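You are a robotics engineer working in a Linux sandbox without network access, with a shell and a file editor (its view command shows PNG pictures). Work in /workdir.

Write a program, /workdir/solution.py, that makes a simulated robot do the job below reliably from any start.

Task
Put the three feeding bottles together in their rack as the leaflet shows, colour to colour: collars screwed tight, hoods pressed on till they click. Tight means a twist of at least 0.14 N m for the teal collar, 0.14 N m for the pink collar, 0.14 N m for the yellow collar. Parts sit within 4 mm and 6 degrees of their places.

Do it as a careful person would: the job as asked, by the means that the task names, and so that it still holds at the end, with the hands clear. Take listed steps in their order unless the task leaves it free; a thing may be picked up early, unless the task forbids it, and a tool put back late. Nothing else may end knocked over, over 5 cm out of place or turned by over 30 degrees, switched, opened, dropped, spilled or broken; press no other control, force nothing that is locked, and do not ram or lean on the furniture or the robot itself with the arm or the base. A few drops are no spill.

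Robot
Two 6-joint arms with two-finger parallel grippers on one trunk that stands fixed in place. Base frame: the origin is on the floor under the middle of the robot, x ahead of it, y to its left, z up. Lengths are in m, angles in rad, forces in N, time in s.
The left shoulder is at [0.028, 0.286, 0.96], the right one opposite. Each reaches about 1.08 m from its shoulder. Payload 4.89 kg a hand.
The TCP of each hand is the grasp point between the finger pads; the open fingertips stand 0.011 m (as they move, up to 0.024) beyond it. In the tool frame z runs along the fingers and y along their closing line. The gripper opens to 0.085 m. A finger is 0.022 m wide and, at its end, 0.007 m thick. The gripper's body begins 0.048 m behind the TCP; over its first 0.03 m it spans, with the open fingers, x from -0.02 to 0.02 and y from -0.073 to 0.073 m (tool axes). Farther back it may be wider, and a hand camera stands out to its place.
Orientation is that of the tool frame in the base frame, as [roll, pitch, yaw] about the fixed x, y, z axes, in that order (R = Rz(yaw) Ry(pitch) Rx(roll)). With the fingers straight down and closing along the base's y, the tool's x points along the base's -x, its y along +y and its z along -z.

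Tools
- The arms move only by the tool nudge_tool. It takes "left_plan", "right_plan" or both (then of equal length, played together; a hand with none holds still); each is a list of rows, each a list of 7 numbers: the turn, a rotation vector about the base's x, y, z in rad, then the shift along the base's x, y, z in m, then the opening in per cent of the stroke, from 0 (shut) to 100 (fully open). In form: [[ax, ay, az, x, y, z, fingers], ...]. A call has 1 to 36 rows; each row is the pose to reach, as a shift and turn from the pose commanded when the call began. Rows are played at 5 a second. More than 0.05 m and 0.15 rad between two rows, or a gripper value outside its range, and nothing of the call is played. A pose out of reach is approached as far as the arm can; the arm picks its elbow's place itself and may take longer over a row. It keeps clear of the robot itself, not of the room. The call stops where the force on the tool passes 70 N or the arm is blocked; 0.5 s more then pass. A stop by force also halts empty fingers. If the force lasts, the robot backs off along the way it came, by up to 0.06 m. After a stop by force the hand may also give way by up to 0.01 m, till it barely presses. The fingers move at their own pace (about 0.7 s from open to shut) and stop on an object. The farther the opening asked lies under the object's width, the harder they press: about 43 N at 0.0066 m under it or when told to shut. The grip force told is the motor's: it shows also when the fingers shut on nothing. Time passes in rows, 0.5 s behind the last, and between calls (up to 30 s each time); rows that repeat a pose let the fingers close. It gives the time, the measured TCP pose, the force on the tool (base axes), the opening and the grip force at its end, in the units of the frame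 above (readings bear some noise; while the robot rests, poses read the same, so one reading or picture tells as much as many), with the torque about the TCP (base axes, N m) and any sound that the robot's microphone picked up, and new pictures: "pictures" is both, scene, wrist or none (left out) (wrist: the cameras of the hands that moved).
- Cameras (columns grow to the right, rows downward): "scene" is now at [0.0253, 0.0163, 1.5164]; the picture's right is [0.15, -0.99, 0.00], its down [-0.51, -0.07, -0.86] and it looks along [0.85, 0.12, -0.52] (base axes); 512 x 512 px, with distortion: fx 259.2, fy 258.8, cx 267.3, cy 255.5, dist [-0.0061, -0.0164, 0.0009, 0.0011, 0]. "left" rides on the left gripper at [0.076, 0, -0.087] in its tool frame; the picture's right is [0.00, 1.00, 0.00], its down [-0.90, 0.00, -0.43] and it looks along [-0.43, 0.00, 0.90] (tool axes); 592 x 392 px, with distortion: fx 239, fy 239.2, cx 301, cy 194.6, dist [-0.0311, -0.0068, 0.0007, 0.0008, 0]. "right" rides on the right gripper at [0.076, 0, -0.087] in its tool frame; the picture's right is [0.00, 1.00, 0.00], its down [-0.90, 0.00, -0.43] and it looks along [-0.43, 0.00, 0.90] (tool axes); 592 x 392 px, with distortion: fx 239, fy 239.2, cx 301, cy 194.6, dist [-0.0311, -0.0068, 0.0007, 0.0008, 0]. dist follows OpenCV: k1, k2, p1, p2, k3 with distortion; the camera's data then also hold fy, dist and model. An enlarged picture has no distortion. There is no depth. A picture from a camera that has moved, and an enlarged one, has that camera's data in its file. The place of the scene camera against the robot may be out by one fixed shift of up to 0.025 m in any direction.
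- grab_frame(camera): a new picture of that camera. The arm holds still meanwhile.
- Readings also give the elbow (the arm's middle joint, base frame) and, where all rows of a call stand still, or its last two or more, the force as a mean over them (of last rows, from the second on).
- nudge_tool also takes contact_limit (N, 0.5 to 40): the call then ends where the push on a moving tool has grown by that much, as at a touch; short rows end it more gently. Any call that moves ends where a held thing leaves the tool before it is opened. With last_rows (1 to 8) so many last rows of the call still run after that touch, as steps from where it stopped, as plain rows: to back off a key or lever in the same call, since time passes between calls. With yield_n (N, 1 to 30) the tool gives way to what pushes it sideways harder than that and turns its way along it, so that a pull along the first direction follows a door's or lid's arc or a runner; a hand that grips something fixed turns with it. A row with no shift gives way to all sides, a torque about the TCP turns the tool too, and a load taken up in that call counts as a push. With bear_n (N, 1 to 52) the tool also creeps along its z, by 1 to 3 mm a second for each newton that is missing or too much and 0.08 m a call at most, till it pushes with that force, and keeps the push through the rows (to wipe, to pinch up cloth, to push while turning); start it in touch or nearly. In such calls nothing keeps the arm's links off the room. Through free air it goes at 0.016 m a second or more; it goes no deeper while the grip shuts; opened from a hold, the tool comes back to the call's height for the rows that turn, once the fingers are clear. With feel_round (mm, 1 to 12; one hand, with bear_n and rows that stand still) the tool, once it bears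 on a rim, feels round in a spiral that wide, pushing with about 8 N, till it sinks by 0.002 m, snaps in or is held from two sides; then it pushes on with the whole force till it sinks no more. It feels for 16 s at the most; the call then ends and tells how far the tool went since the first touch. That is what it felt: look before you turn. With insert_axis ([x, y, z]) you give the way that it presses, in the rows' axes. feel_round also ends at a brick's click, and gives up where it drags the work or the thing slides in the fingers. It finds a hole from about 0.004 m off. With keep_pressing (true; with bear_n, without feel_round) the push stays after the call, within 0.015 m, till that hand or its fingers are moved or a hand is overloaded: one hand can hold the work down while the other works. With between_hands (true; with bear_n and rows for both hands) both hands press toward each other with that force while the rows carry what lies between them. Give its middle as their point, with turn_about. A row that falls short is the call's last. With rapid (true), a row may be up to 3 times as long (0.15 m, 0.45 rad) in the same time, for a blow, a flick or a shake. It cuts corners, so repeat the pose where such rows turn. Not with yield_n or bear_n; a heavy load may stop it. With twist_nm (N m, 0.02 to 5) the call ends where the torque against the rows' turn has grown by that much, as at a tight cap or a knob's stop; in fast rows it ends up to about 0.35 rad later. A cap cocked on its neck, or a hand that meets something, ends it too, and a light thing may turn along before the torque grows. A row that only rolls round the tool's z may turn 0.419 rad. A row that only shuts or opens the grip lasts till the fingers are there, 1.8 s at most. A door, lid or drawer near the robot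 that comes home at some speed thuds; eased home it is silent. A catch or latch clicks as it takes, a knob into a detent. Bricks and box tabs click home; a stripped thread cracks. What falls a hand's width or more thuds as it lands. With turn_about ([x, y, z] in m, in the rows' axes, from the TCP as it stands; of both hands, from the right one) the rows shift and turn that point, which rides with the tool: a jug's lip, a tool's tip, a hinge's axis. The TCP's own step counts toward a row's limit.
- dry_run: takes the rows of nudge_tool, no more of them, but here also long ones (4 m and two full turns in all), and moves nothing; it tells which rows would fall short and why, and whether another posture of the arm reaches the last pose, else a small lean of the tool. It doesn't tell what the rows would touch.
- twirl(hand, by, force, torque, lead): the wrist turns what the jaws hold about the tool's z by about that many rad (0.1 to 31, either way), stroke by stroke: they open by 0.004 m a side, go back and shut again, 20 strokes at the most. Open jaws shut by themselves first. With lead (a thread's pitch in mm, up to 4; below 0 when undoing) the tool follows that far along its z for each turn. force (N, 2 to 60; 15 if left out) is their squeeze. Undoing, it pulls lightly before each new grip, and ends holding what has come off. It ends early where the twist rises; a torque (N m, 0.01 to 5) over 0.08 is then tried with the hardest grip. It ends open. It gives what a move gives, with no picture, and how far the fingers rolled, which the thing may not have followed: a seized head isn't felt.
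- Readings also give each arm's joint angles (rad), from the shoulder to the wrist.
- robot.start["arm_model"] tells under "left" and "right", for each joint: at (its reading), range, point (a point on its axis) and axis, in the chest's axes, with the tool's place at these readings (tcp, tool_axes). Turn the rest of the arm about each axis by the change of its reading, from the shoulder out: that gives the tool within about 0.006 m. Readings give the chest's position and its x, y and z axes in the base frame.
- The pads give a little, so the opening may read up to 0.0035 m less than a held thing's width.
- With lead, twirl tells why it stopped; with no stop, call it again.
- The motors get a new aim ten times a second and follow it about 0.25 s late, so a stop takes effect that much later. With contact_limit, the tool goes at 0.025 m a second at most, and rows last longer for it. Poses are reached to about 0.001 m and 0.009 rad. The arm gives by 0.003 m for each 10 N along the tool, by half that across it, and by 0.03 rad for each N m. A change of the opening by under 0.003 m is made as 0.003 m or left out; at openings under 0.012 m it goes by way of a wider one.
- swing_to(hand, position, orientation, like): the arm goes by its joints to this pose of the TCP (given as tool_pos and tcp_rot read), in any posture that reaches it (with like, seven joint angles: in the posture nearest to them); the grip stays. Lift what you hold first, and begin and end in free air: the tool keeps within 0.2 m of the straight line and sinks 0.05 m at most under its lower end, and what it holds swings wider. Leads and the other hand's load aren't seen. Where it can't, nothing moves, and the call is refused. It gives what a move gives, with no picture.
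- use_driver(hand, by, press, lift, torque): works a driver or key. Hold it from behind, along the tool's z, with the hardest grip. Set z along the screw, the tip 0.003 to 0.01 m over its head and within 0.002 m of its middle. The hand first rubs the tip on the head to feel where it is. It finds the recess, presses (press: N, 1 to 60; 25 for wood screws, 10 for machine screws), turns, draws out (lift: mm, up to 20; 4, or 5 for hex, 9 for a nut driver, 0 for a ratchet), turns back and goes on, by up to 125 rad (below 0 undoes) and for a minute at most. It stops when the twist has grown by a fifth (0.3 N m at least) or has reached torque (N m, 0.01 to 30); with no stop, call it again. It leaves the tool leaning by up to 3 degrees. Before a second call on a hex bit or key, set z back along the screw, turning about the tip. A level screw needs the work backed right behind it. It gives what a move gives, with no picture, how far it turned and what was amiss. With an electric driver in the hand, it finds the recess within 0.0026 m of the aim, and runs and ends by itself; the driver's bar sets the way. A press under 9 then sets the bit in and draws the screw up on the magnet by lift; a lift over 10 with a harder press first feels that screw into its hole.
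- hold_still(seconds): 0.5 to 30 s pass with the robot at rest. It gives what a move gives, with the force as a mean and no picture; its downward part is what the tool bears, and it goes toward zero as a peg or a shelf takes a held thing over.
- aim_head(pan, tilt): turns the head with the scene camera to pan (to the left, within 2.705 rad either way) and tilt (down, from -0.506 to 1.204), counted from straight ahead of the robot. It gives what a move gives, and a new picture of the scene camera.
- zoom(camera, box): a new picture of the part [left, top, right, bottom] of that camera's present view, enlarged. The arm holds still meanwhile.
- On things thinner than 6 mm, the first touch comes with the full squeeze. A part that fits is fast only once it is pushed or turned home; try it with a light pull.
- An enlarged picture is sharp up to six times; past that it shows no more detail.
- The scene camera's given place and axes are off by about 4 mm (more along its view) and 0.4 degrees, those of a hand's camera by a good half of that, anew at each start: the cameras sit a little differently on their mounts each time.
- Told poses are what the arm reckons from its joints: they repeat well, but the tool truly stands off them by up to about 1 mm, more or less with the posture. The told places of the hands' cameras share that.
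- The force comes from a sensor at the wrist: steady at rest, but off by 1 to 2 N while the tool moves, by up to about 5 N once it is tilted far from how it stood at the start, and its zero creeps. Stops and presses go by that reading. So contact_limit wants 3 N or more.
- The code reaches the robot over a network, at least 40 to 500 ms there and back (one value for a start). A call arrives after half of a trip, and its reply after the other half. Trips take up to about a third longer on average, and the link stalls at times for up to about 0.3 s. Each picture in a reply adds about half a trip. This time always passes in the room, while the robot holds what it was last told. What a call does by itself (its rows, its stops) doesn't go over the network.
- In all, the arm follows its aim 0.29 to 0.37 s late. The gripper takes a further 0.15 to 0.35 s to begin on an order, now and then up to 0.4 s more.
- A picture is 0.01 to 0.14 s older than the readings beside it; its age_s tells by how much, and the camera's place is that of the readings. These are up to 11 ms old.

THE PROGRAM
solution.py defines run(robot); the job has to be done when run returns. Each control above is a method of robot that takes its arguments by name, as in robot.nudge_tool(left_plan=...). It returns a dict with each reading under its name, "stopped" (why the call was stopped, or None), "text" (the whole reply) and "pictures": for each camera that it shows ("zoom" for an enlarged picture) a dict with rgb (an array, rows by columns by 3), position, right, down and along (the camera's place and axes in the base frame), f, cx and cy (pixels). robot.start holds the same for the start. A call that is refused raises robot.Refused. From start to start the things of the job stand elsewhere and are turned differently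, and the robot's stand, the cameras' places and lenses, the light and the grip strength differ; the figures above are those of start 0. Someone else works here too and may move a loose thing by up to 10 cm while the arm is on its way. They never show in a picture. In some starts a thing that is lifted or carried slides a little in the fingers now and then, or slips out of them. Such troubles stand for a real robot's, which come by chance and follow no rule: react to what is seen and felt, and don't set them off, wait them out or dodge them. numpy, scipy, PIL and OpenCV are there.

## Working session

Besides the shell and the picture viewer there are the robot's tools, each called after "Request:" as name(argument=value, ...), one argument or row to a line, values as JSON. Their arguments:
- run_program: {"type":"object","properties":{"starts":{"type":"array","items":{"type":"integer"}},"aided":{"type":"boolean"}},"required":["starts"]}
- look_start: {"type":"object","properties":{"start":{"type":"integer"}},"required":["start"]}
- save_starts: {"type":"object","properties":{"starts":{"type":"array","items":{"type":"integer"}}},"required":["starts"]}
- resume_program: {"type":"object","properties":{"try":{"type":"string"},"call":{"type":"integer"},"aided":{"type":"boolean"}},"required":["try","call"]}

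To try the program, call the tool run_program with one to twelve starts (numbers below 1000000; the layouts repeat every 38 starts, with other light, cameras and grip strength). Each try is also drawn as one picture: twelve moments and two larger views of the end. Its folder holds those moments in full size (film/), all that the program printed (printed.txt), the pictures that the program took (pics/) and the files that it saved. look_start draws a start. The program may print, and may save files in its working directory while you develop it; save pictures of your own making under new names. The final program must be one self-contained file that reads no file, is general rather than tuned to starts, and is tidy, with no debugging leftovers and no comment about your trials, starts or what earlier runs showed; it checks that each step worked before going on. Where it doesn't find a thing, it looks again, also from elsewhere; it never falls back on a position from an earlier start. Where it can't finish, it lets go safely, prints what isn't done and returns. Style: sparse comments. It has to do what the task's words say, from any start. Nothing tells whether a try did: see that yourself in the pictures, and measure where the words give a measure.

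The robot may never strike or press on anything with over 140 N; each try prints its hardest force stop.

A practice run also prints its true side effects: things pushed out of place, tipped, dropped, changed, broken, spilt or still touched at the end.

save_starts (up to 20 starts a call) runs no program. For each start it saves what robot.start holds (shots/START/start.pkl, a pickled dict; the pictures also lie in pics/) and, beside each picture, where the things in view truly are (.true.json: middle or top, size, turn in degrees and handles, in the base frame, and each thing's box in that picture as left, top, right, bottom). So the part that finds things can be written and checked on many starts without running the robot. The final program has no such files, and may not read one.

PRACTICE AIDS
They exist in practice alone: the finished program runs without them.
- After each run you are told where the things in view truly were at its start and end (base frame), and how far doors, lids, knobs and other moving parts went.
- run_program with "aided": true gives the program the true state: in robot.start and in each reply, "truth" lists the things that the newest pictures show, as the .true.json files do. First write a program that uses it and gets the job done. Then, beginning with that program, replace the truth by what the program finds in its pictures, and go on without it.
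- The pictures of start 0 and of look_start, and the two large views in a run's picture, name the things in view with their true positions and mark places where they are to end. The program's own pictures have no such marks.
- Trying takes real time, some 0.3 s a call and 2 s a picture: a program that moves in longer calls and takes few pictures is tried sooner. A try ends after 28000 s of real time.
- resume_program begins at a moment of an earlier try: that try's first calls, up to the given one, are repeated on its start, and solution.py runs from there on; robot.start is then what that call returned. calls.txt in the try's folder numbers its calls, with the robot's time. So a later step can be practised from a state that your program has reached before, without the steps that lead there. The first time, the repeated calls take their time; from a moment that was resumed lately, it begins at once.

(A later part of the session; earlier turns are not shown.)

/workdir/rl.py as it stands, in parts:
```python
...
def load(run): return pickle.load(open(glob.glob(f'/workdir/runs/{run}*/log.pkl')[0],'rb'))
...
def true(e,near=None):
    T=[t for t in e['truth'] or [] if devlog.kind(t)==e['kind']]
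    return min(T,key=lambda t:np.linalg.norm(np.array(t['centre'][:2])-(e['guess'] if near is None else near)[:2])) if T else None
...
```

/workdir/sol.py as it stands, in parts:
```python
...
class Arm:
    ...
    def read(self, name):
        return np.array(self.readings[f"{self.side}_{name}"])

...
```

```bash
cd /workdir && cat src/g_job.py
```

```text
# ---------------------------------------------------------------- the job

PLAY = 0.013
SWINGS = np.radians(np.arange(-105, 106, 15))
ON_LEDGE, TIGHT_SEAT, LEAD = 0.0365, 0.090, 0.0035 / math.tau
TIGHT_TWIST, MOST_TWIST = 0.2, 0.3
HOOD_HEIGHT = 0.0445


class Job(Scene):
    def __init__(self, robot):
        super().__init__(robot)
        self.rack_shift = np.zeros(3)

    def best_pose(self, arm, options, opening, skip):
        """Of (cost, at, axes) options, the cheapest one that is in reach and clear of the neighbours."""
        points = hand_points(opening)

        def cost(option):
            gap = self.clearance(option[1] + points @ option[2].T, skip)
            return option[0] + np.interp(gap, (-0.02, 0.001, 0.003, 0.008, 0.02), (20, 3, 0.8, 0.1, 0))

        for _, at, axes in sorted(options, key=cost):
            if arm.reaches(at + UP * self.headroom(arm, at, axes), axes) and arm.reaches(at, axes):
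                return at, axes, self.clearance(at + points @ axes.T, skip)
        return None

    def plan_grip(self, arm, part, most_tilt):
        handling, options = HANDLING[part.kind], []
        for swing, tilt, (rank, tips) in itertools.product(SWINGS, np.arange(0, most_tilt + 0.01, 0.1),
                                                           enumerate(handling.tips)):
            if tilt and abs(swing) > 1.1:
                continue
            axes = tool_axes(arm.outward(part.foot) + swing, tilt)
            at = part.foot + UP * (tips + 0.011 * math.sin(tilt)) - axes[:, 2] * fingertip(handling.width)
            options.append((0.12 * abs(swing) + 1.5 * tilt + 0.3 * rank, at, axes))
        arm.load = Part(part.kind, part.colour, (part.foot - options[0][1]) @ options[0][2], options[0][2].T)
        plan = self.best_pose(arm, options, handling.width + PLAY, [part])
        arm.load = None
        return plan

    def plan_release(self, arm, seat, skip):
        """A pose of the hand that stands its load upright on the seat."""
        up, options = arm.load.axes[:, 2], []
        side = unit(vec(0, 1, 0) - up[1] * up)
        upright = np.array([np.cross(side, up), side, up])
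        for swing in SWINGS:
            axes = turned((arm.outward(seat) + swing) * UP) @ upright
            options.append((0.12 * abs(swing), seat - axes @ arm.load.foot, axes))
        plan = self.best_pose(arm, options, HANDLING[arm.load.kind].width + PLAY, skip)
        if plan is None:
            raise Trouble(f"no way to set the {arm.load.kind} down")
        return plan[:2]

    def confirm(self, arm, part, near=False):
        """Make sure that a loose part is still there; gives how far its place had to be corrected."""
        seen = self.inspect(arm, part.kind, part.foot, 0.005 if near else 0.012, [part], near)
        if not seen or not (near or seen[0].colour == part.colour):
            raise Trouble(f"the {part.kind} is no longer where it was")
        before, part.foot = part.foot, self.floor(seen[0].foot)
        return part.foot - before

    def pick(self, arm, part):
        handling = HANDLING[part.kind]
        self.look_at(arm, part.middle, 0.4 if part.kind == "bottle" else 0.2)
        self.confirm(arm, part)
        plan = self.plan_grip(arm, part, 0.8)
        if plan is None:
            raise Trouble(f"the {part.kind} is out of reach")
        at, axes, gap = plan
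        self.travel(arm, at + UP * (part.shape.height + 0.012 - handling.tips[0]), axes, handling.width + PLAY)
        at = at + self.confirm(arm, part, near=True)
        if arm.feel(at) > 0.003:
            raise Trouble(f"something is in the way of gripping the {part.kind}")
        self.confirm(arm, part, near=True)
        arm.jaws(handling.shut)
        note("grip", part.kind, "gap %.0f tilt %.1f" % (gap * 1e3, lean(-axes)), arm)  #DBG
        if part.kind not in SOFT and abs(arm.width - handling.width + 0.001) > 0.003:
            arm.jaws(handling.width + PLAY)
            raise Trouble(f"the fingers missed the {part.kind}")
        at, axes = arm.pose
        arm.load = Part(part.kind, part.colour, (part.foot - at) @ axes * vec(1, 0, 1), axes.T)
        self.loose.remove(part)
        arm.glide(at + 0.03 * UP, step=0.006, rest=0)
        self.rise(arm)

    def lower(self, arm, seat, skip=()):
        """Bring the load down on a seat by feel and let it go there; gives None if it sticks on the way."""
        handling = HANDLING[arm.load.kind]
        arm.check_load()
        at, axes = self.plan_release(arm, seat, skip)
        self.travel(arm, at + handling.entry * UP, axes)
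        if arm.check_load() > 0.001:
            at, axes = self.plan_release(arm, seat, skip)
            arm.glide((at + handling.entry * UP, axes), step=0.01)
        arm.feel(at - 0.001 * UP)
        short = arm.pose[0][2] - at[2]
        note("lower", arm.load.kind, "short %.1f" % (short * 1e3), arm)  #DBG
        if short > handling.short:
            arm.glide(at + handling.entry * UP, step=0.01)
            return None
        part, arm.load = Part(arm.load.kind, arm.load.colour, seat.copy()), None
        arm.jaws(handling.width + PLAY)
        return part

    def free_spot(self, arms):
        """A bare place on the table that these arms reach with ease."""
        room = np.minimum(self.room, RACK.gap((FIELD - self.rack.foot) @ self.rack.axes))
        for part in self.standing():
            room = np.minimum(room, np.linalg.norm((FIELD - part.foot)[..., :2], axis=-1) - part.shape.radius)
        way = np.array([np.linalg.norm((FIELD - arm.root)[..., :2], axis=-1) for arm in arms])
        merit = np.minimum(room, 0.075) - 0.5 * np.maximum(np.abs(way - 0.7).max(0) - 0.12, 0) - 0.02 * way.max(0)
        cell = np.unravel_index(merit.argmax(), merit.shape)
        if room[cell] < 0.035:
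            raise Trouble("no free place on the table")
        return FIELD[cell].copy()

    def put_aside(self, arm, arms):
        part = self.lower(arm, self.free_spot(arms))
        if part is None:
            raise Trouble("the place on the table isn't free")
        self.loose.append(part)
        self.rise(arm)
        return part

    def fetch(self, kind, colour):
        """Get a part into the left hand."""
        parts = [part for part in self.loose if part.kind == kind and (len(PAINTS[kind]) < 2 or part.colour == colour)]
        if not parts:
            raise Trouble(f"no {kind} is in sight")
        part = min(parts, key=lambda part: apart(part.foot, self.left.root))
        plan = self.plan_grip(self.left, part, 0.3)
        if (plan is None or plan[2] < 0.002) and self.plan_grip(self.right, part, 0.8):
            self.pick(self.right, part)
            part = self.put_aside(self.right, (self.left, self.right))
        self.pick(self.left, part)

    def sight_top(self, arm, colour):
        """The middle of what the next part goes onto: a hole of the rack, or the top of a stack."""
        stack = self.stacks[colour]
        if not stack:
            hole = self.hole(colour) + RACK.height * UP
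            self.look_at(arm, hole)
            view = self.close_up(arm, hole + ring(0.045, 0)[0])
            fit = fit_rack(view, self.rack.foot, math.atan2(*self.rack.axes[1::-1, 0]), 0.006, 1)
            keep("rack", arm, view, "rack", self.rack.foot, fit, bool(fit), {})  #DBG
            if not fit:
                raise Trouble("the rack is no longer where it was")
            self.set_rack(fit)
            return self.hole(colour)
        top = stack[-1]
        self.look_at(arm, top.middle)
        seen = self.inspect(arm, top.kind, top.foot, 0.008, stack, near=True)
        if not seen:
            raise Trouble(f"the {colour} bottle is no longer as it was")
        top.foot[:2] = seen[0].foot[:2]
        return top.foot

    def add(self, kind, colour):
        arm, stack = self.left, self.stacks[colour]
        self.fetch(kind, colour)
        for _ in range(3):
            seat = np.r_[self.sight_top(arm, colour)[:2], TABLE + HANDLING[kind].seat]
            part = self.lower(arm, seat, stack)
            if part:
                break
        else:
            raise Trouble(f"the {kind} won't go on")
        stack.append(part)
        self.rise(arm)
        seen = self.inspect(arm, kind, seat, 0.005, stack, near=True, depth=0.006)
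        note("   seated", seen and np.round((seen[0].foot - seat) * 1e3, 1))  #DBG

    def grip_ledge(self, collar, bearing):
        """Shut the fingers on the collar's narrow top, with their tips on the ledge below it."""
        arm = self.left
        for _ in range(3):
            arm.glide((collar.foot + ON_LEDGE * UP, tool_axes(bearing)), turn=0.3, step=0.004)
            arm.jaws(0.04)
            width = arm.width
            if 0.045 < width < 0.052:
                if arm.read("ft_force")[2] > 3:
                    collar.foot[2] = arm.pose[0][2] - ON_LEDGE
                return
            note("ledge missed", arm)  #DBG
            arm.jaws(0.062)
            collar.foot[2] += 0.003 if width > 0.05 else -0.003
        raise Trouble("the fingers missed the collar's ledge")

    def stroke(self, collar, angle, push, turn):
        """Press a collar down, which holds its bottle fast in the rack, and turn it; gives the twist and the turn."""
        arm = self.left
        try:
            self.grip_ledge(collar, angle / 2)
            (at, axes), rest = arm.pose, arm.read("ft_torque")[2]
            stopped = arm.move(*[at] * 5, (at, turned(-angle * UP) @ axes), turn=turn, rest=0,
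                               bear_n=push, twist_nm=MOST_TWIST)["stopped"]
            twist = MOST_TWIST if stopped and "torque" in stopped else arm.read("ft_torque")[2] - rest
            gone = -rotvec_of(arm.pose[1] @ axes.T)[2]
            note("stroke", push, "twist %.2f gone %.2f z0 %.1f" % (twist, gone, at[2] * 1e3), (stopped or "")[8:17], arm)  #DBG
        finally:
            arm.jaws(0.062)
        collar.foot[2] = max(TABLE + TIGHT_SEAT, collar.foot[2] - gone * LEAD)
        return twist, gone

    def screw(self, colour):
        arm, collar = self.left, self.stacks[colour][-1]
        self.sight_top(arm, colour)
        self.travel(arm, collar.foot + UP * 0.06, tool_axes(1.1), 0.062)
        for _ in range(8):
            if self.stroke(collar, 2.2, 15, 0.2)[0] > 0.1 and collar.foot[2] < TABLE + TIGHT_SEAT + 0.002:
                break
        for push in (30, 30, 30, 40, 40, 50):
            twist, gone = self.stroke(collar, 0.6, push, 0.025)
            if twist > TIGHT_TWIST and (gone < 0.15 or twist < MOST_TWIST):
                break
        else:
            raise Trouble("the collar won't come tight")
        self.rise(arm)
        seen = self.inspect(arm, "collar", collar.foot, 0.004, self.stacks[colour], near=True, depth=0.006)
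        if not seen or seen[0].foot[2] > TABLE + TIGHT_SEAT + 0.003:
            raise Trouble("the collar is fast but not down")
        collar.foot, collar.fast = np.r_[seen[0].foot[:2], TABLE + TIGHT_SEAT], True

    def press(self, colour):
        arm, hood = self.left, self.stacks[colour][-1]
        top = hood.foot + UP * (HOOD_HEIGHT + fingertip(0))
        self.travel(arm, top + 0.012 * UP, tool_axes(arm.outward(top)), 0)
        if not 0.002 < arm.feel(top - 0.006 * UP, 3) < 0.012:
            raise Trouble("the hood isn't felt where it belongs")
        note("hood touch", arm)  #DBG
        for push in (15, 25, 35, 45, 52):
            reply = arm.move(rest=8, bear_n=push, keep_pressing=True)
            note("press", push, arm, reply.get("heard", ""))  #DBG
            if any(sound in str(reply.get("heard")) for sound in ("snap", "click")):
                hood.fast = True
                break
        arm.glide(top + 0.03 * UP, step=0.01)
        if not hood.fast:
            raise Trouble("the hood didn't click")

    def holes_in_reach(self, shift):
        axes = tool_axes(0)
        return all(self.left.reaches(self.hole(c) + shift + 0.2 * UP, axes, 0.012) for c in COLOURS)

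    def draw_rack_in(self):
        """Slide the empty rack along the table until the hand can work upright over each hole."""
        arm, rack = self.left, self.rack
        if self.holes_in_reach(np.zeros(3)):
            return
        border, options = rack.foot + RACK.contour(None, 0.004)[0] @ rack.axes.T, []
        for axis, sign in itertools.product((0, 1), (-1, 1)):
            way = sign * rack.axes[:, axis]
            far = next((d for d in np.arange(0.01, 0.16, 0.005) if self.holes_in_reach(d * way)), None)
            if far:
                cells = np.rint(((border + far * way) - FIELD[0, 0])[:, :2] / CELL).astype(int)
                fresh = RACK.gap((border + far * way - rack.foot) @ rack.axes) > 0.02
                blocked = (self.room[tuple(cells[fresh].T)] == 0).any()
                options.append((blocked + far + 0.03 * axis, far, way, axis))
        if not options:
            raise Trouble("the rack is out of reach")
        _, far, way, axis = min(options, key=lambda option: option[0])
        hole = rack.foot + (0.085 * way if axis == 0 else 0) + 0.013 * UP
        bearing = math.atan2(way[1], way[0]) + np.pi
        bearing = (bearing - arm.outward(hole) + np.pi / 4) % (np.pi / 2) - np.pi / 4 + arm.outward(hole)
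        axes = tool_axes(bearing, 0 if arm.reaches(hole + 0.15 * UP, tool_axes(bearing)) else 0.25)
        at = hole - axes[:, 2] * fingertip(0)
        self.travel(arm, at + 0.025 * UP, axes, 0)
        if arm.feel(at) > 0.004:
            raise Trouble("the fingers missed the rack's hole")
        arm.move(at + (far + 0.018) * way, step=0.005, contact_limit=20)
        note("drag", far, arm)  #DBG
        arm.glide(arm.pose[0] - 0.012 * way)
        self.rack_shift += far * way
        rack.foot = rack.foot + far * way
        self.look_at(arm, rack.foot)
        if not self.find_rack(arm, arm.picture()):
            raise Trouble("the rack is not in sight")

    def push_rack_back(self):
        far = float(np.linalg.norm(self.rack_shift))
        if far < 0.02:
            return
        arm, rack = self.left, self.rack
        local = self.rack_shift @ rack.axes
        axis = int(np.abs(local).argmax())
        way = -np.sign(local[axis]) * rack.axes[:, axis]
        axes = tool_axes(math.atan2(way[1], way[0]), 0.45)
        wall = rack.foot - way * (RACK.half[axis] + 0.011) + 0.013 * UP - axes[:, 2] * fingertip(0.03)
        self.travel(arm, wall - 0.02 * way + 0.03 * UP, axes, 0.03)
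        arm.feel(wall - 0.02 * way)
        arm.move(wall + abs(local[axis]) * way, step=0.005, contact_limit=20)
        note("push", arm)  #DBG
        arm.glide(arm.pose[0] - 0.03 * way)

    def recover(self):
        """Empty the hands and look at everything again."""
        for arm in (self.left, self.right):
            if arm.load:
                self.put_aside(arm, [arm])
        self.survey()

    def persist(self, step, *arguments):
        """Try a step, and after trouble try it again from a fresh look; tells whether it worked."""
        for attempt in range(5):
            try:
                if attempt:
                    self.recover()
                step(*arguments)
                return True
            except Trouble as trouble:
                print(f"{' '.join(arguments) or step.__name__}: {trouble}")
                note("TROUBLE", *arguments, trouble)  #DBG
        return False

    def fit_on(self, colour, kind):
        stack = self.stacks[colour]
        if len(stack) == KINDS.index(kind):
            self.add(kind, colour)
        if kind == "collar":
            self.screw(colour)
        if kind == "hood":
            self.press(colour)

    def prepare(self):
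        if not self.rack:
            self.survey()
        self.draw_rack_in()

    def work(self):
        if not self.persist(self.prepare):
            return
        for kind, colour in itertools.product(KINDS, COLOURS):
            if len(self.stacks[colour]) > KINDS.index(kind): continue  #DBG
            checkpoint(self, kind[0] + colour[0])  #DBG
            if not self.persist(self.fit_on, colour, kind):
                return
        self.persist(self.push_rack_back)
        self.park(self.left)
        print("DONE")


def run(robot):
    import devlog; robot = devlog.wrap(robot)  #DBG
    job = Job(robot)
    devlog.restore(job, globals())  #DBG
    try:
        job.work()
    except Trouble as trouble:
        print("Not finished:", trouble)
    except devlog.Enough: pass  #DBG
    finally: devlog.finish(job)  #DBG
```

```bash
cd /workdir && cat devlog.py && cat build.sh sm.sh nt.sh tr.sh && cat rl.py && ls runs | tail -30
```

```text
import numpy as np, pickle, math
from scipy.spatial.transform import Rotation as Rot
class G: robot=None; truth=None; calls=0; log=[]; last={}; T={}
def things(t): return t['things'] if isinstance(t,dict) else t
class Enough(BaseException): pass
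class Wrap:
    def __init__(s,r): s.r=r; s.start=r.start; s.Refused=r.Refused
    def __getattr__(s,name):
        f=getattr(s.r,name)
        def g(**kw):
            if G.calls>=G.until: raise Enough()
            rep=f(**kw); G.calls+=1
            with open('trace.txt','a') as o:
              if 'left_tool_pos' in rep:
                sd='right' if 'right_plan' in kw or kw.get('camera')=='right' else 'left'; pl=kw.get(sd+'_plan')
                ff=lambda v,k,n:' '.join(f'{x*k:.{n}f}' for x in v)
                print(f'[{G.calls}]',name[:5],sd[0],*( [len(pl),'d=',ff(pl[-1][3:6],1e3,1),f'r={pl[-1][2]:.2f} o={pl[-1][6]*.85:.1f}'] if pl else []),*[f'{k[:4]}={v}' for k,v in kw.items() if 'plan' not in k and k not in('box','camera')],
                  '| p=',ff(rep[sd+'_tool_pos'],1e3,1),f"y={rep[sd+'_tcp_rot'][2]:.2f}",'F=',ff(rep[sd+'_ft_force'],1,1),f"T={rep[sd+'_ft_torque'][2]:.2f} w={rep[sd+'_grip_width']*1e3:.1f} g={rep[sd+'_finger_force']:.0f}",(rep['stopped'] or '')[17:60],rep.get('heard') or '',file=o)
            if rep.get('truth') and rep.get('pictures'): G.truth=things(rep['truth'])
            if rep.get('pictures'): G.last=list(rep['pictures'].values())[0]
            if rep.get('heard') and rep['heard']!='snap': note('HEARD',rep['heard'])
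            return rep
        return g
def wrap(r):
    G.robot=Wrap(r); G.calls=0; G.log=[]; G.truth=None; return G.robot
def fmt(a):
    if hasattr(a,'readings'):
        f=lambda v,k,n:' '.join(f'{x*k:.{n}f}' for x in v)
        return f"{a.side[0].upper()} p={f(a.read('tool_pos'),1e3,1)} F={f(a.read('ft_force'),1,1)} Tz={a.read('ft_torque')[2]:.2f} w={a.width*1e3:.1f} g={float(a.read('finger_force')):.0f}"
    return str(a)
def note(*a):
    with open('notes.txt','a') as f: print(f'[{G.calls}]',*map(fmt,a),file=f)
def kind(t):
    n=t['name']
    return 'tray' if 'tray' in n else 'bottle' if 'feeding' in n else [k for k in('rack','vent','teat','collar','hood','') if k in n][0]
H=dict(bottle=.095,vent=.033,teat=.04,collar=.022,hood=.046,rack=.028)
def keep(tag,arm,view,k,guess,fit,good,shares,**more):
    import cv2
    err=''
    if G.truth and fit is not None and k in H:
        mid=fit.foot+fit.axes[:,2]*H[k]/2
        T=[t for t in G.truth if kind(t)==k]
        if T:
            t=min(T,key=lambda t:np.linalg.norm(t['centre']-mid)); e=(mid-t['centre'])*1e3
            err='err '+' '.join(f'{x:.1f}' for x in e)+f" t{t['tilt']}" if np.linalg.norm(e)<30 else 'FALSE'
    pic={key:val for key,val in G.last.items() if key!='rgb'}
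    G.log.append(dict(tag=tag,call=G.calls,side=arm.side,kind=k,guess=np.array(guess),good=good,png=cv2.imencode('.png',view.rgb)[1],hidden=cv2.imencode('.png',view.hidden)[1],
        pic=pic,told=view.told,mount=arm.mount.copy(),cast=view.cast,pose=arm.pose,width=arm.width,truth=G.truth,load=arm.load and (arm.load.kind,arm.load.foot,arm.load.axes),
        fit=fit and (fit.foot,fit.axes,fit.score,fit.shown),**more))
    sh=' '.join(f'{c[0]}{s:.2f}' for c,s in shares.items() if s>.02)
    note(tag,arm.side[0].upper(),k,'ok' if good else 'NO',*( [np.round(fit.foot*1e3,1),f's{fit.score:.2f} v{fit.shown:.2f} lean{math.degrees(math.acos(min(1,fit.axes[2,2]))):.0f}'] if fit else []),sh,err)
def finish(job):
    pickle.dump(G.log,open('log.pkl','wb'))
    print('END calls',G.calls,'clock',job.left.readings['clock'])

# ---- checkpoints, so that resume_program can go on with the job's state
import os, json
def _plain(x,memo):
    if isinstance(x,(list,tuple)): return type(x)(_plain(v,memo) for v in x)
    if isinstance(x,dict): return {k:_plain(v,memo) for k,v in x.items()}
    if type(x).__name__ in('Part','Fit'): return {'__cls':type(x).__name__,'d':_plain(vars(x),memo)}
    return x
def _rich(x,g):
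    if isinstance(x,(list,tuple)): return type(x)(_rich(v,g) for v in x)
    if isinstance(x,dict):
        if '__cls' in x:
            o=g[x['__cls']].__new__(g[x['__cls']]); vars(o).update(_rich(x['d'],g)); return o
        return {k:_rich(v,g) for k,v in x.items()}
    return x
def checkpoint(job,tag=''):
    st={k:v for k,v in vars(job).items() if k not in('left','right')}
    arms={s:{k:getattr(getattr(job,s),k) for k in('mount','cast','calibrated','opening','load')} for s in('left','right')}
    st=_plain(dict(job=st,arms=arms),None)
    st['job']['room']=st['job']['room'].astype(np.float16)
    G.T[G.calls]=st; G.tags.append((G.calls,tag))
G.tags=[]
def resume():
    p='/workdir/resume.json'
    if not os.path.exists(p): return None
    import glob
    r=json.load(open(p)); d=pickle.load(open(glob.glob(f"/workdir/runs/{r['run']}*/state.pkl")[0],'rb'))
    return r['call'],d
def wrap(r):
    G.robot=Wrap(r); G.calls=0; G.log=[]; G.truth=None; G.T={}; G.tags=[]; G.res=None; G.until=json.load(open('/workdir/resume.json')).get('until' if float(r.start['clock'])>0 else 'cap',1500)
    if float(r.start['clock'])>0:
        G.res=resume(); call,d=G.res
        G.calls=call; G.T={c:s for c,s in d['states'].items() if c<=call}; G.start=d['start']
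        G.robot.start=dict(d['start'],**{k:v for k,v in r.start.items() if k!='pictures'})
        G.now=dict(G.robot.start); G.robot.start=d['start']
    else: G.start={k:v for k,v in r.start.items()}
    return G.robot
def restore(job,g):
    if not G.res: return
    call,d=G.res; st=_rich(d['states'][call],g)
    vars(job).update(st['job']); job.room=job.room.astype(float)
    for s in('left','right'): vars(getattr(job,s)).update(st['arms'][s])
    job.left.readings.update(G.now)
def finish(job):
    pickle.dump(G.log,open('log.pkl','wb'))
    pickle.dump(dict(states=G.T,start=G.start),open('state.pkl','wb'))
    note('checkpoints',' '.join(f'{c}:{t}' for c,t in G.tags))
    print('END calls',G.calls,'clock',job.left.readings['clock'])
#!/bin/bash
# ./build.sh [out]  dev build;  ./build.sh final  strips the #DBG lines into solution.py
cd /workdir
if [ "$1" = final ]; then cat src/*.py | grep -v '#DBG' > solution.py
else (echo "import sys; sys.path.insert(0,'/workdir')"; cat src/*.py) > ${1:-solution.py}; fi
#!/bin/bash
# summary of runs: troubles, odd stops, tilts
for d in /workdir/runs/$1*; do echo "== $(basename $d)"; grep "TROUBLE\|HEARD\|stop stopped\|drag\|push \|survey {'" $d/notes.txt | grep -v "torque grew" | sed 's/; the commanded pose is now the measured one//; s/stopped in row [0-9]* //' | cut -c1-${W:-150} | head -${N:-10}; done
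#!/bin/bash
# nt.sh RUN from to : notes of a run between two call numbers
awk -F'[][]' -v a=${2:-0} -v b=${3:-99999} '$2>=a && $2<=b' /workdir/runs/$1*/notes.txt | cut -c1-${W:-200}
#!/bin/bash
# nt.sh RUN from to : notes of a run between two call numbers
awk -F'[][]' -v a=${2:-0} -v b=${3:-99999} '$2>=a && $2<=b' /workdir/runs/$1*/trace.txt | cut -c1-${W:-200}
"""replay helpers for run logs"""
import pickle,glob,sys,numpy as np,cv2
from sol import *
from mont import mont
from PIL import Image
import devlog
def load(run): return pickle.load(open(glob.glob(f'/workdir/runs/{run}*/log.pkl')[0],'rb'))
def view(e):
    v=View(dict(e['pic'],rgb=cv2.imdecode(e['png'],1)),e['told'],e['mount'],e['cast']); v.hidden=cv2.imdecode(e['hidden'],0); return v
def shape(e): return RACK if e['kind']=='rack' else SHAPES[e['kind']]
def draw(e,fit=None,text=''):
    v=view(e); im=v.rgb.copy()
    for c in cv2.findContours(v.hidden,cv2.RETR_LIST,cv2.CHAIN_APPROX_SIMPLE)[0]: cv2.polylines(im,[c],True,(0,255,0),1)
    f=fit or e['fit']
    if f:
        foot,axes,score=f[:3]
        for p in v.project(foot+shape(e).contour((v.at-foot)@axes,.003)[0]@axes.T): cv2.circle(im,tuple(np.rint(p*8).astype(int)),8,(255,0,0),-1,cv2.LINE_AA,3)
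        text+=' %.2f'%score
    cv2.putText(im,f"{e['call']} {e['tag']} {e['kind']}"+text,(5,22),0,.7,(255,0,0),2)
    return Image.fromarray(im)
def true(e,near=None):
    T=[t for t in e['truth'] or [] if devlog.kind(t)==e['kind']]
    return min(T,key=lambda t:np.linalg.norm(np.array(t['centre'][:2])-(e['guess'] if near is None else near)[:2])) if T else None
if __name__=='__main__':
    L=load(sys.argv[1]); calls=list(map(int,sys.argv[2:]))
    ims=[draw(e) for e in L if e['call'] in calls]
    mont(ims,'/workdir/v/a.png',min(3,len(ims)),1 if len(ims)<=6 else .8)
014_start47
014_start48
014_start51
014_start66
014_start67
014_start75
015_start22
016_start22
017_start22
018_start22
019_start3
019_start4
019_start5
019_start6
020_start5
021_start5
022_start2
022_start3
022_start4
022_start6
023_start2
023_start7
023_start8
023_start9
024_start10
024_start11
024_start12
024_start13
024_start7
024_start8
```

```bash
cd /workdir && ls runs/024_start13 runs/024_start13/film && ./sm.sh 024_start13 && ./sm.sh 024_start12 && ./sm.sh 024_start10
```

```text
runs/024_start13:
calls.txt
film
film.png
log.pkl
notes.txt
pics
printed.txt
solution.py
state.pkl
trace.txt

runs/024_start13/film:
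00_0s.png
01_30s.png
02_51s.png
03_78s.png
04_101s.png
05_127s.png
06_153s.png
07_192s.png
08_239s.png
09_299s.png
10_357s.png
11_434s.png
== 024_start13
[98] HEARD thud
[98] stop (left hand): the held thing left the tool L p=903.5 689.8 945.0 F=-0.6 -0.6 0.3 Tz=-0.02 w=46.5 g=0
[98] TROUBLE yellow bottle the bottle slipped out of the fingers
[155] survey {'bottle': 1} 2 True
[155] TROUBLE yellow bottle no bottle is in sight
[211] survey {'bottle': 1} 2 True
[211] TROUBLE yellow bottle no bottle is in sight
[269] survey {'bottle': 1} 2 True
[269] TROUBLE yellow bottle no bottle is in sight
[325] survey {'bottle': 1} 2 True
== 024_start12
[53] TROUBLE teal bottle the bottle is no longer where it was
[526] TROUBLE yellow hood no free place on the table
[555] TROUBLE yellow hood no free place on the table
[584] TROUBLE yellow hood no free place on the table
[587] stop (right hand): the held thing left the tool R p=861.2 -327.0 814.8 F=-0.2 0.0 0.3 Tz=0.02 w=49.7 g=0
[588] TROUBLE yellow hood the hood slipped out of the fingers
[612] TROUBLE yellow hood no free place on the table
== 024_start10
[57] stop (left hand): the held thing left the tool L p=933.8 538.4 847.3 F=-0.1 0.2 -0.8 Tz=0.01 w=48.0 g=0
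[57] TROUBLE teal bottle the bottle slipped out of the fingers
```

View /workdir/runs/024_start13/film.png

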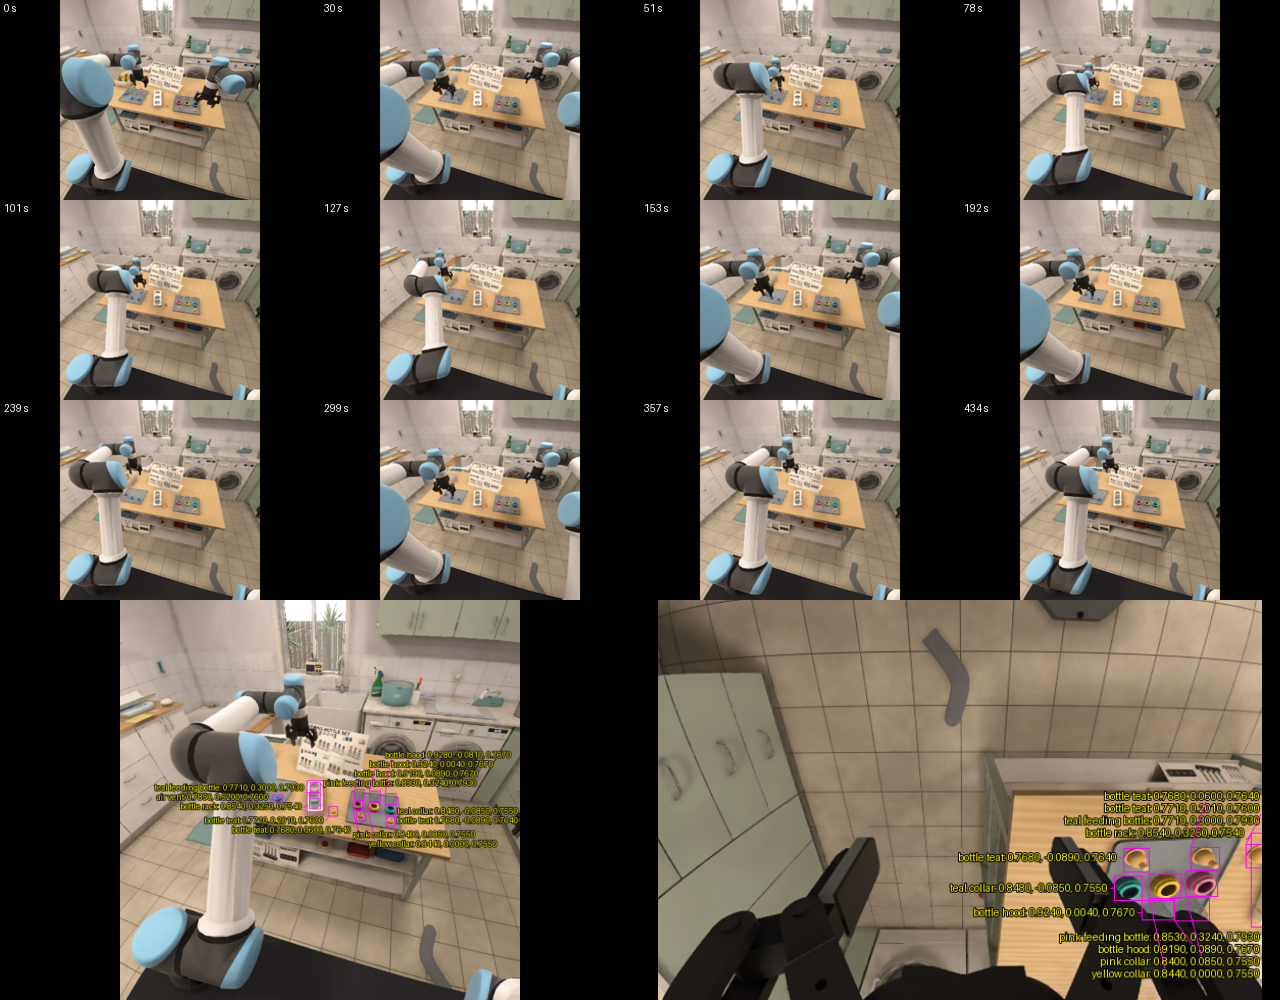

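```bash
cd /workdir && ./tr.sh 024_start13 86 100; ./nt.sh 024_start13 86 100; echo; ./tr.sh 024_start10 50 60; echo; for r in 019_start4 019_start6; do grep -n "left the tool" runs/$r/notes.txt | head -3 | cut -c1-200; done
```

```text
[86] nudge l 2 d= 0.0 0.0 0.0 r=0.00 o=67.0 | p= 853.8 324.7 818.4 y=3.03 F= -0.5 0.9 0.7 T=0.00 w=67.5 g=0  
[87] nudge l 4 d= 0.0 0.0 60.9 r=0.00 o=67.0 | p= 853.4 324.5 879.2 y=3.03 F= -1.2 0.1 0.5 T=-0.02 w=67.5 g=0  
[89] nudge l 14 d= 42.7 362.1 39.0 r=0.43 o=85.0 | p= 895.5 687.2 918.1 y=-2.83 F= -0.1 0.1 0.8 T=-0.01 w=85.2 g=0  
[91] nudge l 3 d= 8.6 3.1 -37.8 r=0.00 o=67.0 | p= 904.3 690.4 880.0 y=-2.83 F= 0.0 0.1 0.8 T=-0.01 w=67.2 g=0  
[92] nudge l 1 d= -0.2 -0.1 -7.6 r=0.00 o=67.0 | p= 904.2 690.3 872.8 y=-2.83 F= -0.5 -0.2 0.9 T=0.00 w=67.2 g=0  
[94] nudge l 19 d= -0.3 0.0 -54.4 r=0.00 o=67.0 cont=4.0 | p= 904.4 690.1 818.5 y=-2.83 F= 0.2 0.2 0.0 T=0.01 w=67.2 g=0  
[96] nudge l 2 d= 0.0 0.0 0.0 r=0.00 o=49.0 | p= 904.5 690.2 818.7 y=-2.83 F= 0.3 0.2 0.3 T=0.01 w=52.8 g=20  
[97] nudge l 6 d= 0.0 0.0 30.0 r=0.00 o=49.0 | p= 904.2 689.8 848.8 y=-2.83 F= -0.4 -0.1 -0.4 T=-0.01 w=52.8 g=20  
[98] nudge l 5 d= 0.0 0.0 95.9 r=0.00 o=49.0 | p= 903.5 689.8 945.0 y=-2.83 F= -0.6 -0.6 0.3 T=-0.02 w=46.5 g=0 (left hand): the held thing left the tool;  thud
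[99] nudge l 12 d= -383.5 -249.8 105.0 r=-0.31 o=49.0 | p= 520.3 439.7 1049.4 y=-3.14 F= 0.2 -0.2 0.5 T=-0.01 w=49.2 g=0  
[100] nudge r 15 d= 299.9 269.5 0.3 r=0.00 o=85.0 | p= 819.6 -169.7 1049.7 y=3.14 F= -0.2 -0.1 -0.6 T=-0.02 w=85.2 g=0  
[88] inspect L bottle ok [854.3 324.7 745.3] s0.76 v1.00 lean0 p0.48 err 1.3 0.7 -0.2 t0
[88]    seated [ 0.5 -0.2 -0.7]
[90] inspect L bottle ok [906.  690.9 743.2] s0.84 v1.00 lean0 y0.44 err 1.0 0.9 -0.3 t0
[93] inspect L bottle ok [905.9 690.9 743.9] s0.81 v1.00 lean0 y0.47 err 0.9 0.9 0.4 t0
[95] inspect L bottle ok [906.2 690.8 744.1] s0.71 v1.00 lean0 y0.57 err 1.2 0.8 0.6 t0
[96] grip bottle gap 290 tilt 0.1 L p=904.5 690.2 818.7 F=0.3 0.2 0.3 Tz=0.01 w=52.8 g=20
[98] HEARD thud
[98] stop stopped in row 5 (left hand): the held thing left the tool; the commanded pose is now the measured one L p=903.5 689.8 945.0 F=-0.6 -0.6 0.3 Tz=-0.02 w=46.5 g=0
[98] TROUBLE yellow bottle the bottle slipped out of the fingers

[51] nudge l 6 d= 9.7 -0.1 -38.7 r=0.52 o=67.0 | p= 933.0 537.5 879.2 y=-2.48 F= -0.3 0.4 0.0 T=0.04 w=67.2 g=0  
[52] nudge l 1 d= 0.2 0.5 -7.8 r=-0.00 o=67.0 | p= 932.7 538.7 871.6 y=-2.49 F= -0.1 0.2 0.2 T=0.04 w=67.2 g=0  
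[54] nudge l 19 d= 0.5 -0.1 -54.2 r=0.00 o=67.0 cont=4.0 | p= 933.6 538.5 817.7 y=-2.49 F= 0.6 -0.3 0.2 T=0.02 w=67.2 g=0  
[56] nudge l 2 d= 0.0 0.0 0.0 r=0.00 o=49.0 | p= 933.7 538.5 818.1 y=-2.49 F= 0.5 -0.1 2.8 T=0.03 w=52.8 g=18  
[57] nudge l 6 d= 0.0 0.0 30.0 r=0.00 o=49.0 | p= 933.8 538.4 847.3 y=-2.49 F= -0.1 0.2 -0.8 T=0.01 w=48.0 g=0 (left hand): the held thing left the tool;  
[58] nudge l 2 d= 0.0 0.0 36.2 r=0.00 o=49.0 | p= 934.2 538.6 883.7 y=-2.49 F= -0.5 -0.1 -0.9 T=0.01 w=48.0 g=0  
[59] nudge l 12 d= -414.2 -98.6 166.3 r=-0.65 o=49.0 | p= 518.9 439.4 1049.6 y=-3.14 F= 0.7 0.3 0.2 T=0.02 w=48.0 g=0  
[60] nudge r 15 d= 300.2 269.9 0.0 r=-0.00 o=85.0 | p= 819.8 -170.0 1049.6 y=-3.14 F= -0.1 0.0 0.5 T=-0.01 w=85.1 g=0  

39:[53] stop stopped in row 4 (left hand): the held thing left the tool; the commanded pose is now the measured one L p=905.8 554.7 891.4 F=-0.5 0.8 0.2 Tz=-0.01 w=50.4 g=0
40:[53] TROUBLE teal bottle the left arm was stopped: stopped in row 4 (left hand): the held thing left the tool; the commanded pose is now the measured one
47:[71] stop stopped in row 5 (left hand): the held thing left the tool; the commanded pose is now the measured one L p=872.0 476.2 898.8 F=0.0 0.0 -0.3 Tz=-0.02 w=49.7 g=0
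48:[71] TROUBLE pink bottle the left arm was stopped: stopped in row 5 (left hand): the held thing left the tool; the commanded pose is now the measured one
```

```bash
cd /workdir && python3 - <<'E'
import glob,re
for d in sorted(glob.glob('runs/019_*')+glob.glob('runs/02[2-4]_*')):
    L=open(d+'/notes.txt').read().split('\n'); out=[]; kind=None; n=0
    for l in L:
        m=re.match(r'\[(\d+)\] grip (\w+)',l)
        if m: kind=m[2]; n+=1
        m=re.match(r'\[(\d+)\]\s+moved \[(.*)\]',l)
        if m:
            v=[float(x) for x in m[2].split()]
            if max(map(abs,v))>2.5: out.append(f'{n}:{kind}{v}')
        if 'left the tool' in l and ' stop ' in l: out.append(f'{n}:{kind} LEFT')
        if 'no longer' in l: out.append(f'{n}:MOVED')
    print(d[5:],n,' '.join(out))
E
./tr.sh 024_start12 520 530; ./tr.sh 024_start12 583 590
```

```text
019_start3 12 0:MOVED 9:MOVED 12:MOVED
019_start4 1 1:bottle LEFT
019_start5 16 6:vent LEFT
019_start6 2 2:bottle LEFT
022_start2 13 13:collar LEFT
022_start3 10 
022_start4 10 3:MOVED
022_start6 11 7:MOVED 11:collar LEFT 11:collar LEFT
023_start2 23 9:teat LEFT 15:collar LEFT
023_start7 13 13:collar[3.0, -0.1, -2.5]
023_start8 9 6:vent LEFT 8:teat LEFT
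023_start9 15 
024_start10 18 1:bottle LEFT 2:bottle[0.6, 0.2, 4.8] 10:teat[-0.1, 0.0, 3.7] 18:hood[-1.2, 0.0, 2.8]
024_start11 18 16:hood[-2.1, 0.0, 2.8]
024_start12 18 0:MOVED 2:bottle[-0.3, -0.4, 7.9] 3:bottle[0.3, 0.1, 6.3] 17:hood LEFT
024_start13 3 3:bottle LEFT
024_start7 19 0:MOVED
024_start8 16 7:teat LEFT 8:teat LEFT 8:teat LEFT
[520] nudge r 6 d= -0.3 0.5 -108.7 r=-0.00 o=67.0 | p= 872.6 -132.8 817.5 y=-2.80 F= 0.2 0.2 0.2 T=0.02 w=67.1 g=0  
[522] nudge r 14 d= 0.2 0.3 -41.1 r=0.00 o=67.0 cont=4.0 | p= 872.8 -132.5 777.1 y=-2.80 F= 0.1 0.1 0.8 T=0.03 w=67.1 g=0  
[524] nudge r 2 d= 0.0 0.0 0.0 r=0.00 o=50.0 | p= 872.8 -132.6 777.2 y=-2.80 F= 0.0 0.3 0.8 T=0.02 w=52.5 g=7  
[525] nudge r 6 d= 0.0 0.0 30.0 r=0.00 o=50.0 | p= 872.9 -132.7 806.5 y=-2.80 F= 0.1 0.6 -0.6 T=0.00 w=52.5 g=7  
[526] nudge r 8 d= 0.0 0.0 143.5 r=0.00 o=50.0 | p= 872.8 -132.3 949.9 y=-2.80 F= -0.1 0.3 -0.4 T=-0.01 w=52.5 g=8  
[528] nudge r 10 d= -160.1 -195.0 -0.5 r=-0.20 o=50.0 | p= 713.0 -326.9 949.4 y=-3.00 F= 0.0 0.8 0.8 T=-0.01 w=52.5 g=8  
[529] nudge r 7 d= -0.3 -0.4 -134.8 r=0.00 o=50.0 | p= 712.7 -327.9 815.0 y=-3.00 F= 0.3 0.3 0.2 T=0.03 w=52.5 g=8  
[583] nudge r 6 d= 0.0 0.0 30.0 r=0.00 o=50.0 | p= 771.3 -269.8 801.9 y=-2.93 F= 0.1 0.0 0.1 T=0.02 w=52.0 g=8  
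[584] nudge r 8 d= 0.0 0.0 147.4 r=0.00 o=50.0 | p= 770.7 -269.5 949.6 y=-2.93 F= -0.3 0.3 0.1 T=-0.01 w=52.0 g=8  
[586] nudge r 5 d= 90.4 -57.5 -1.1 r=-0.09 o=50.0 | p= 861.6 -327.0 948.5 y=-3.02 F= -0.5 0.4 0.0 T=0.01 w=52.0 g=8  
[587] nudge r 7 d= -0.5 0.0 -134.8 r=-0.01 o=50.0 | p= 861.2 -327.0 814.8 y=-3.03 F= -0.2 0.0 0.3 T=0.02 w=49.7 g=0 (right hand): the held thing left the tool; 
[589] nudge r 6 d= 0.0 0.0 115.2 r=0.00 o=50.0 | p= 861.2 -327.0 930.1 y=-3.03 F= -0.1 -0.1 -0.1 T=0.00 w=49.7 g=0  
[590] nudge r 8 d= -41.2 157.0 119.9 r=-0.11 o=85.0 | p= 819.7 -170.0 1049.3 y=-3.14 F= -0.3 0.6 0.1 T=0.01 w=85.3 g=0  
```

```bash
cd /workdir && python3 - <<'E'
import json,glob,numpy as np
t=json.load(open('shots/13/pics/000_scene.true.json'))
t=t['things'] if isinstance(t,dict) else t
for x in t: print({k:v for k,v in x.items() if k!='box'})
E
ls v | head; ls shots/13/pics
```

```text
{'name': 'bottle rack', 'centre': [0.854, 0.325, 0.754], 'size': [0.256, 0.086, 0.028], 'yaw': 16.0, 'tilt': 0, 'foot_top_z': [0.74, 0.768]}
{'name': 'teal feeding bottle', 'centre': [0.882, 0.613, 0.791], 'size': [0.054, 0.054, 0.095], 'yaw': 34.0, 'tilt': 0, 'foot_top_z': [0.744, 0.839]}
{'name': 'air vent', 'centre': [0.837, 0.711, 0.76], 'size': [0.043, 0.043, 0.033], 'yaw': 9.0, 'tilt': 0, 'foot_top_z': [0.744, 0.777]}
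{'name': 'bottle teat', 'centre': [0.771, 0.201, 0.76], 'size': [0.043, 0.043, 0.04], 'yaw': -73.0, 'tilt': 0, 'foot_top_z': [0.74, 0.78]}
{'name': 'pink feeding bottle', 'centre': [0.873, 0.519, 0.791], 'size': [0.054, 0.054, 0.095], 'yaw': -75.0, 'tilt': 0, 'foot_top_z': [0.744, 0.839]}
{'name': 'air vent', 'centre': [0.785, 0.605, 0.76], 'size': [0.043, 0.043, 0.033], 'yaw': -90.0, 'tilt': 0, 'foot_top_z': [0.744, 0.777]}
{'name': 'bottle teat', 'centre': [0.768, 0.06, 0.764], 'size': [0.043, 0.043, 0.04], 'yaw': -4.0, 'tilt': 0, 'foot_top_z': [0.744, 0.784]}
{'name': 'yellow feeding bottle', 'centre': [0.905, 0.69, 0.791], 'size': [0.054, 0.054, 0.095], 'yaw': -90.0, 'tilt': 0, 'foot_top_z': [0.744, 0.839]}
{'name': 'air vent', 'centre': [0.785, 0.52, 0.76], 'size': [0.043, 0.043, 0.033], 'yaw': -90.0, 'tilt': 0, 'foot_top_z': [0.744, 0.777]}
{'name': 'bottle teat', 'centre': [0.768, -0.089, 0.764], 'size': [0.043, 0.043, 0.04], 'yaw': -87.0, 'tilt': 0, 'foot_top_z': [0.744, 0.784]}
{'name': 'teal collar', 'centre': [0.848, -0.085, 0.755], 'size': [0.055, 0.055, 0.022], 'yaw': -87.0, 'tilt': 0, 'foot_top_z': [0.744, 0.766]}
{'name': 'bottle hood', 'centre': [0.919, 0.089, 0.767], 'size': [0.055, 0.055, 0.046], 'yaw': -87.0, 'tilt': 0, 'foot_top_z': [0.744, 0.79]}
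{'name': 'pink collar', 'centre': [0.84, 0.085, 0.755], 'size': [0.055, 0.055, 0.022], 'yaw': -87.0, 'tilt': 0, 'foot_top_z': [0.744, 0.766]}
{'name': 'bottle hood', 'centre': [0.924, 0.004, 0.767], 'size': [0.055, 0.055, 0.046], 'yaw': -87.0, 'tilt': 0, 'foot_top_z': [0.744, 0.79]}
{'name': 'yellow collar', 'centre': [0.844, 0.0, 0.755], 'size': [0.055, 0.055, 0.022], 'yaw': -87.0, 'tilt': 0, 'foot_top_z': [0.744, 0.766]}
{'name': 'bottle hood', 'centre': [0.928, -0.081, 0.767], 'size': [0.055, 0.055, 0.046], 'yaw': -87.0, 'tilt': 0, 'foot_top_z': [0.744, 0.79]}
a.png
b.png
000_left.json
000_left.png
000_left.true.json
000_right.json
000_right.png
000_right.true.json
000_scene.json
000_scene.png
000_scene.true.json
```

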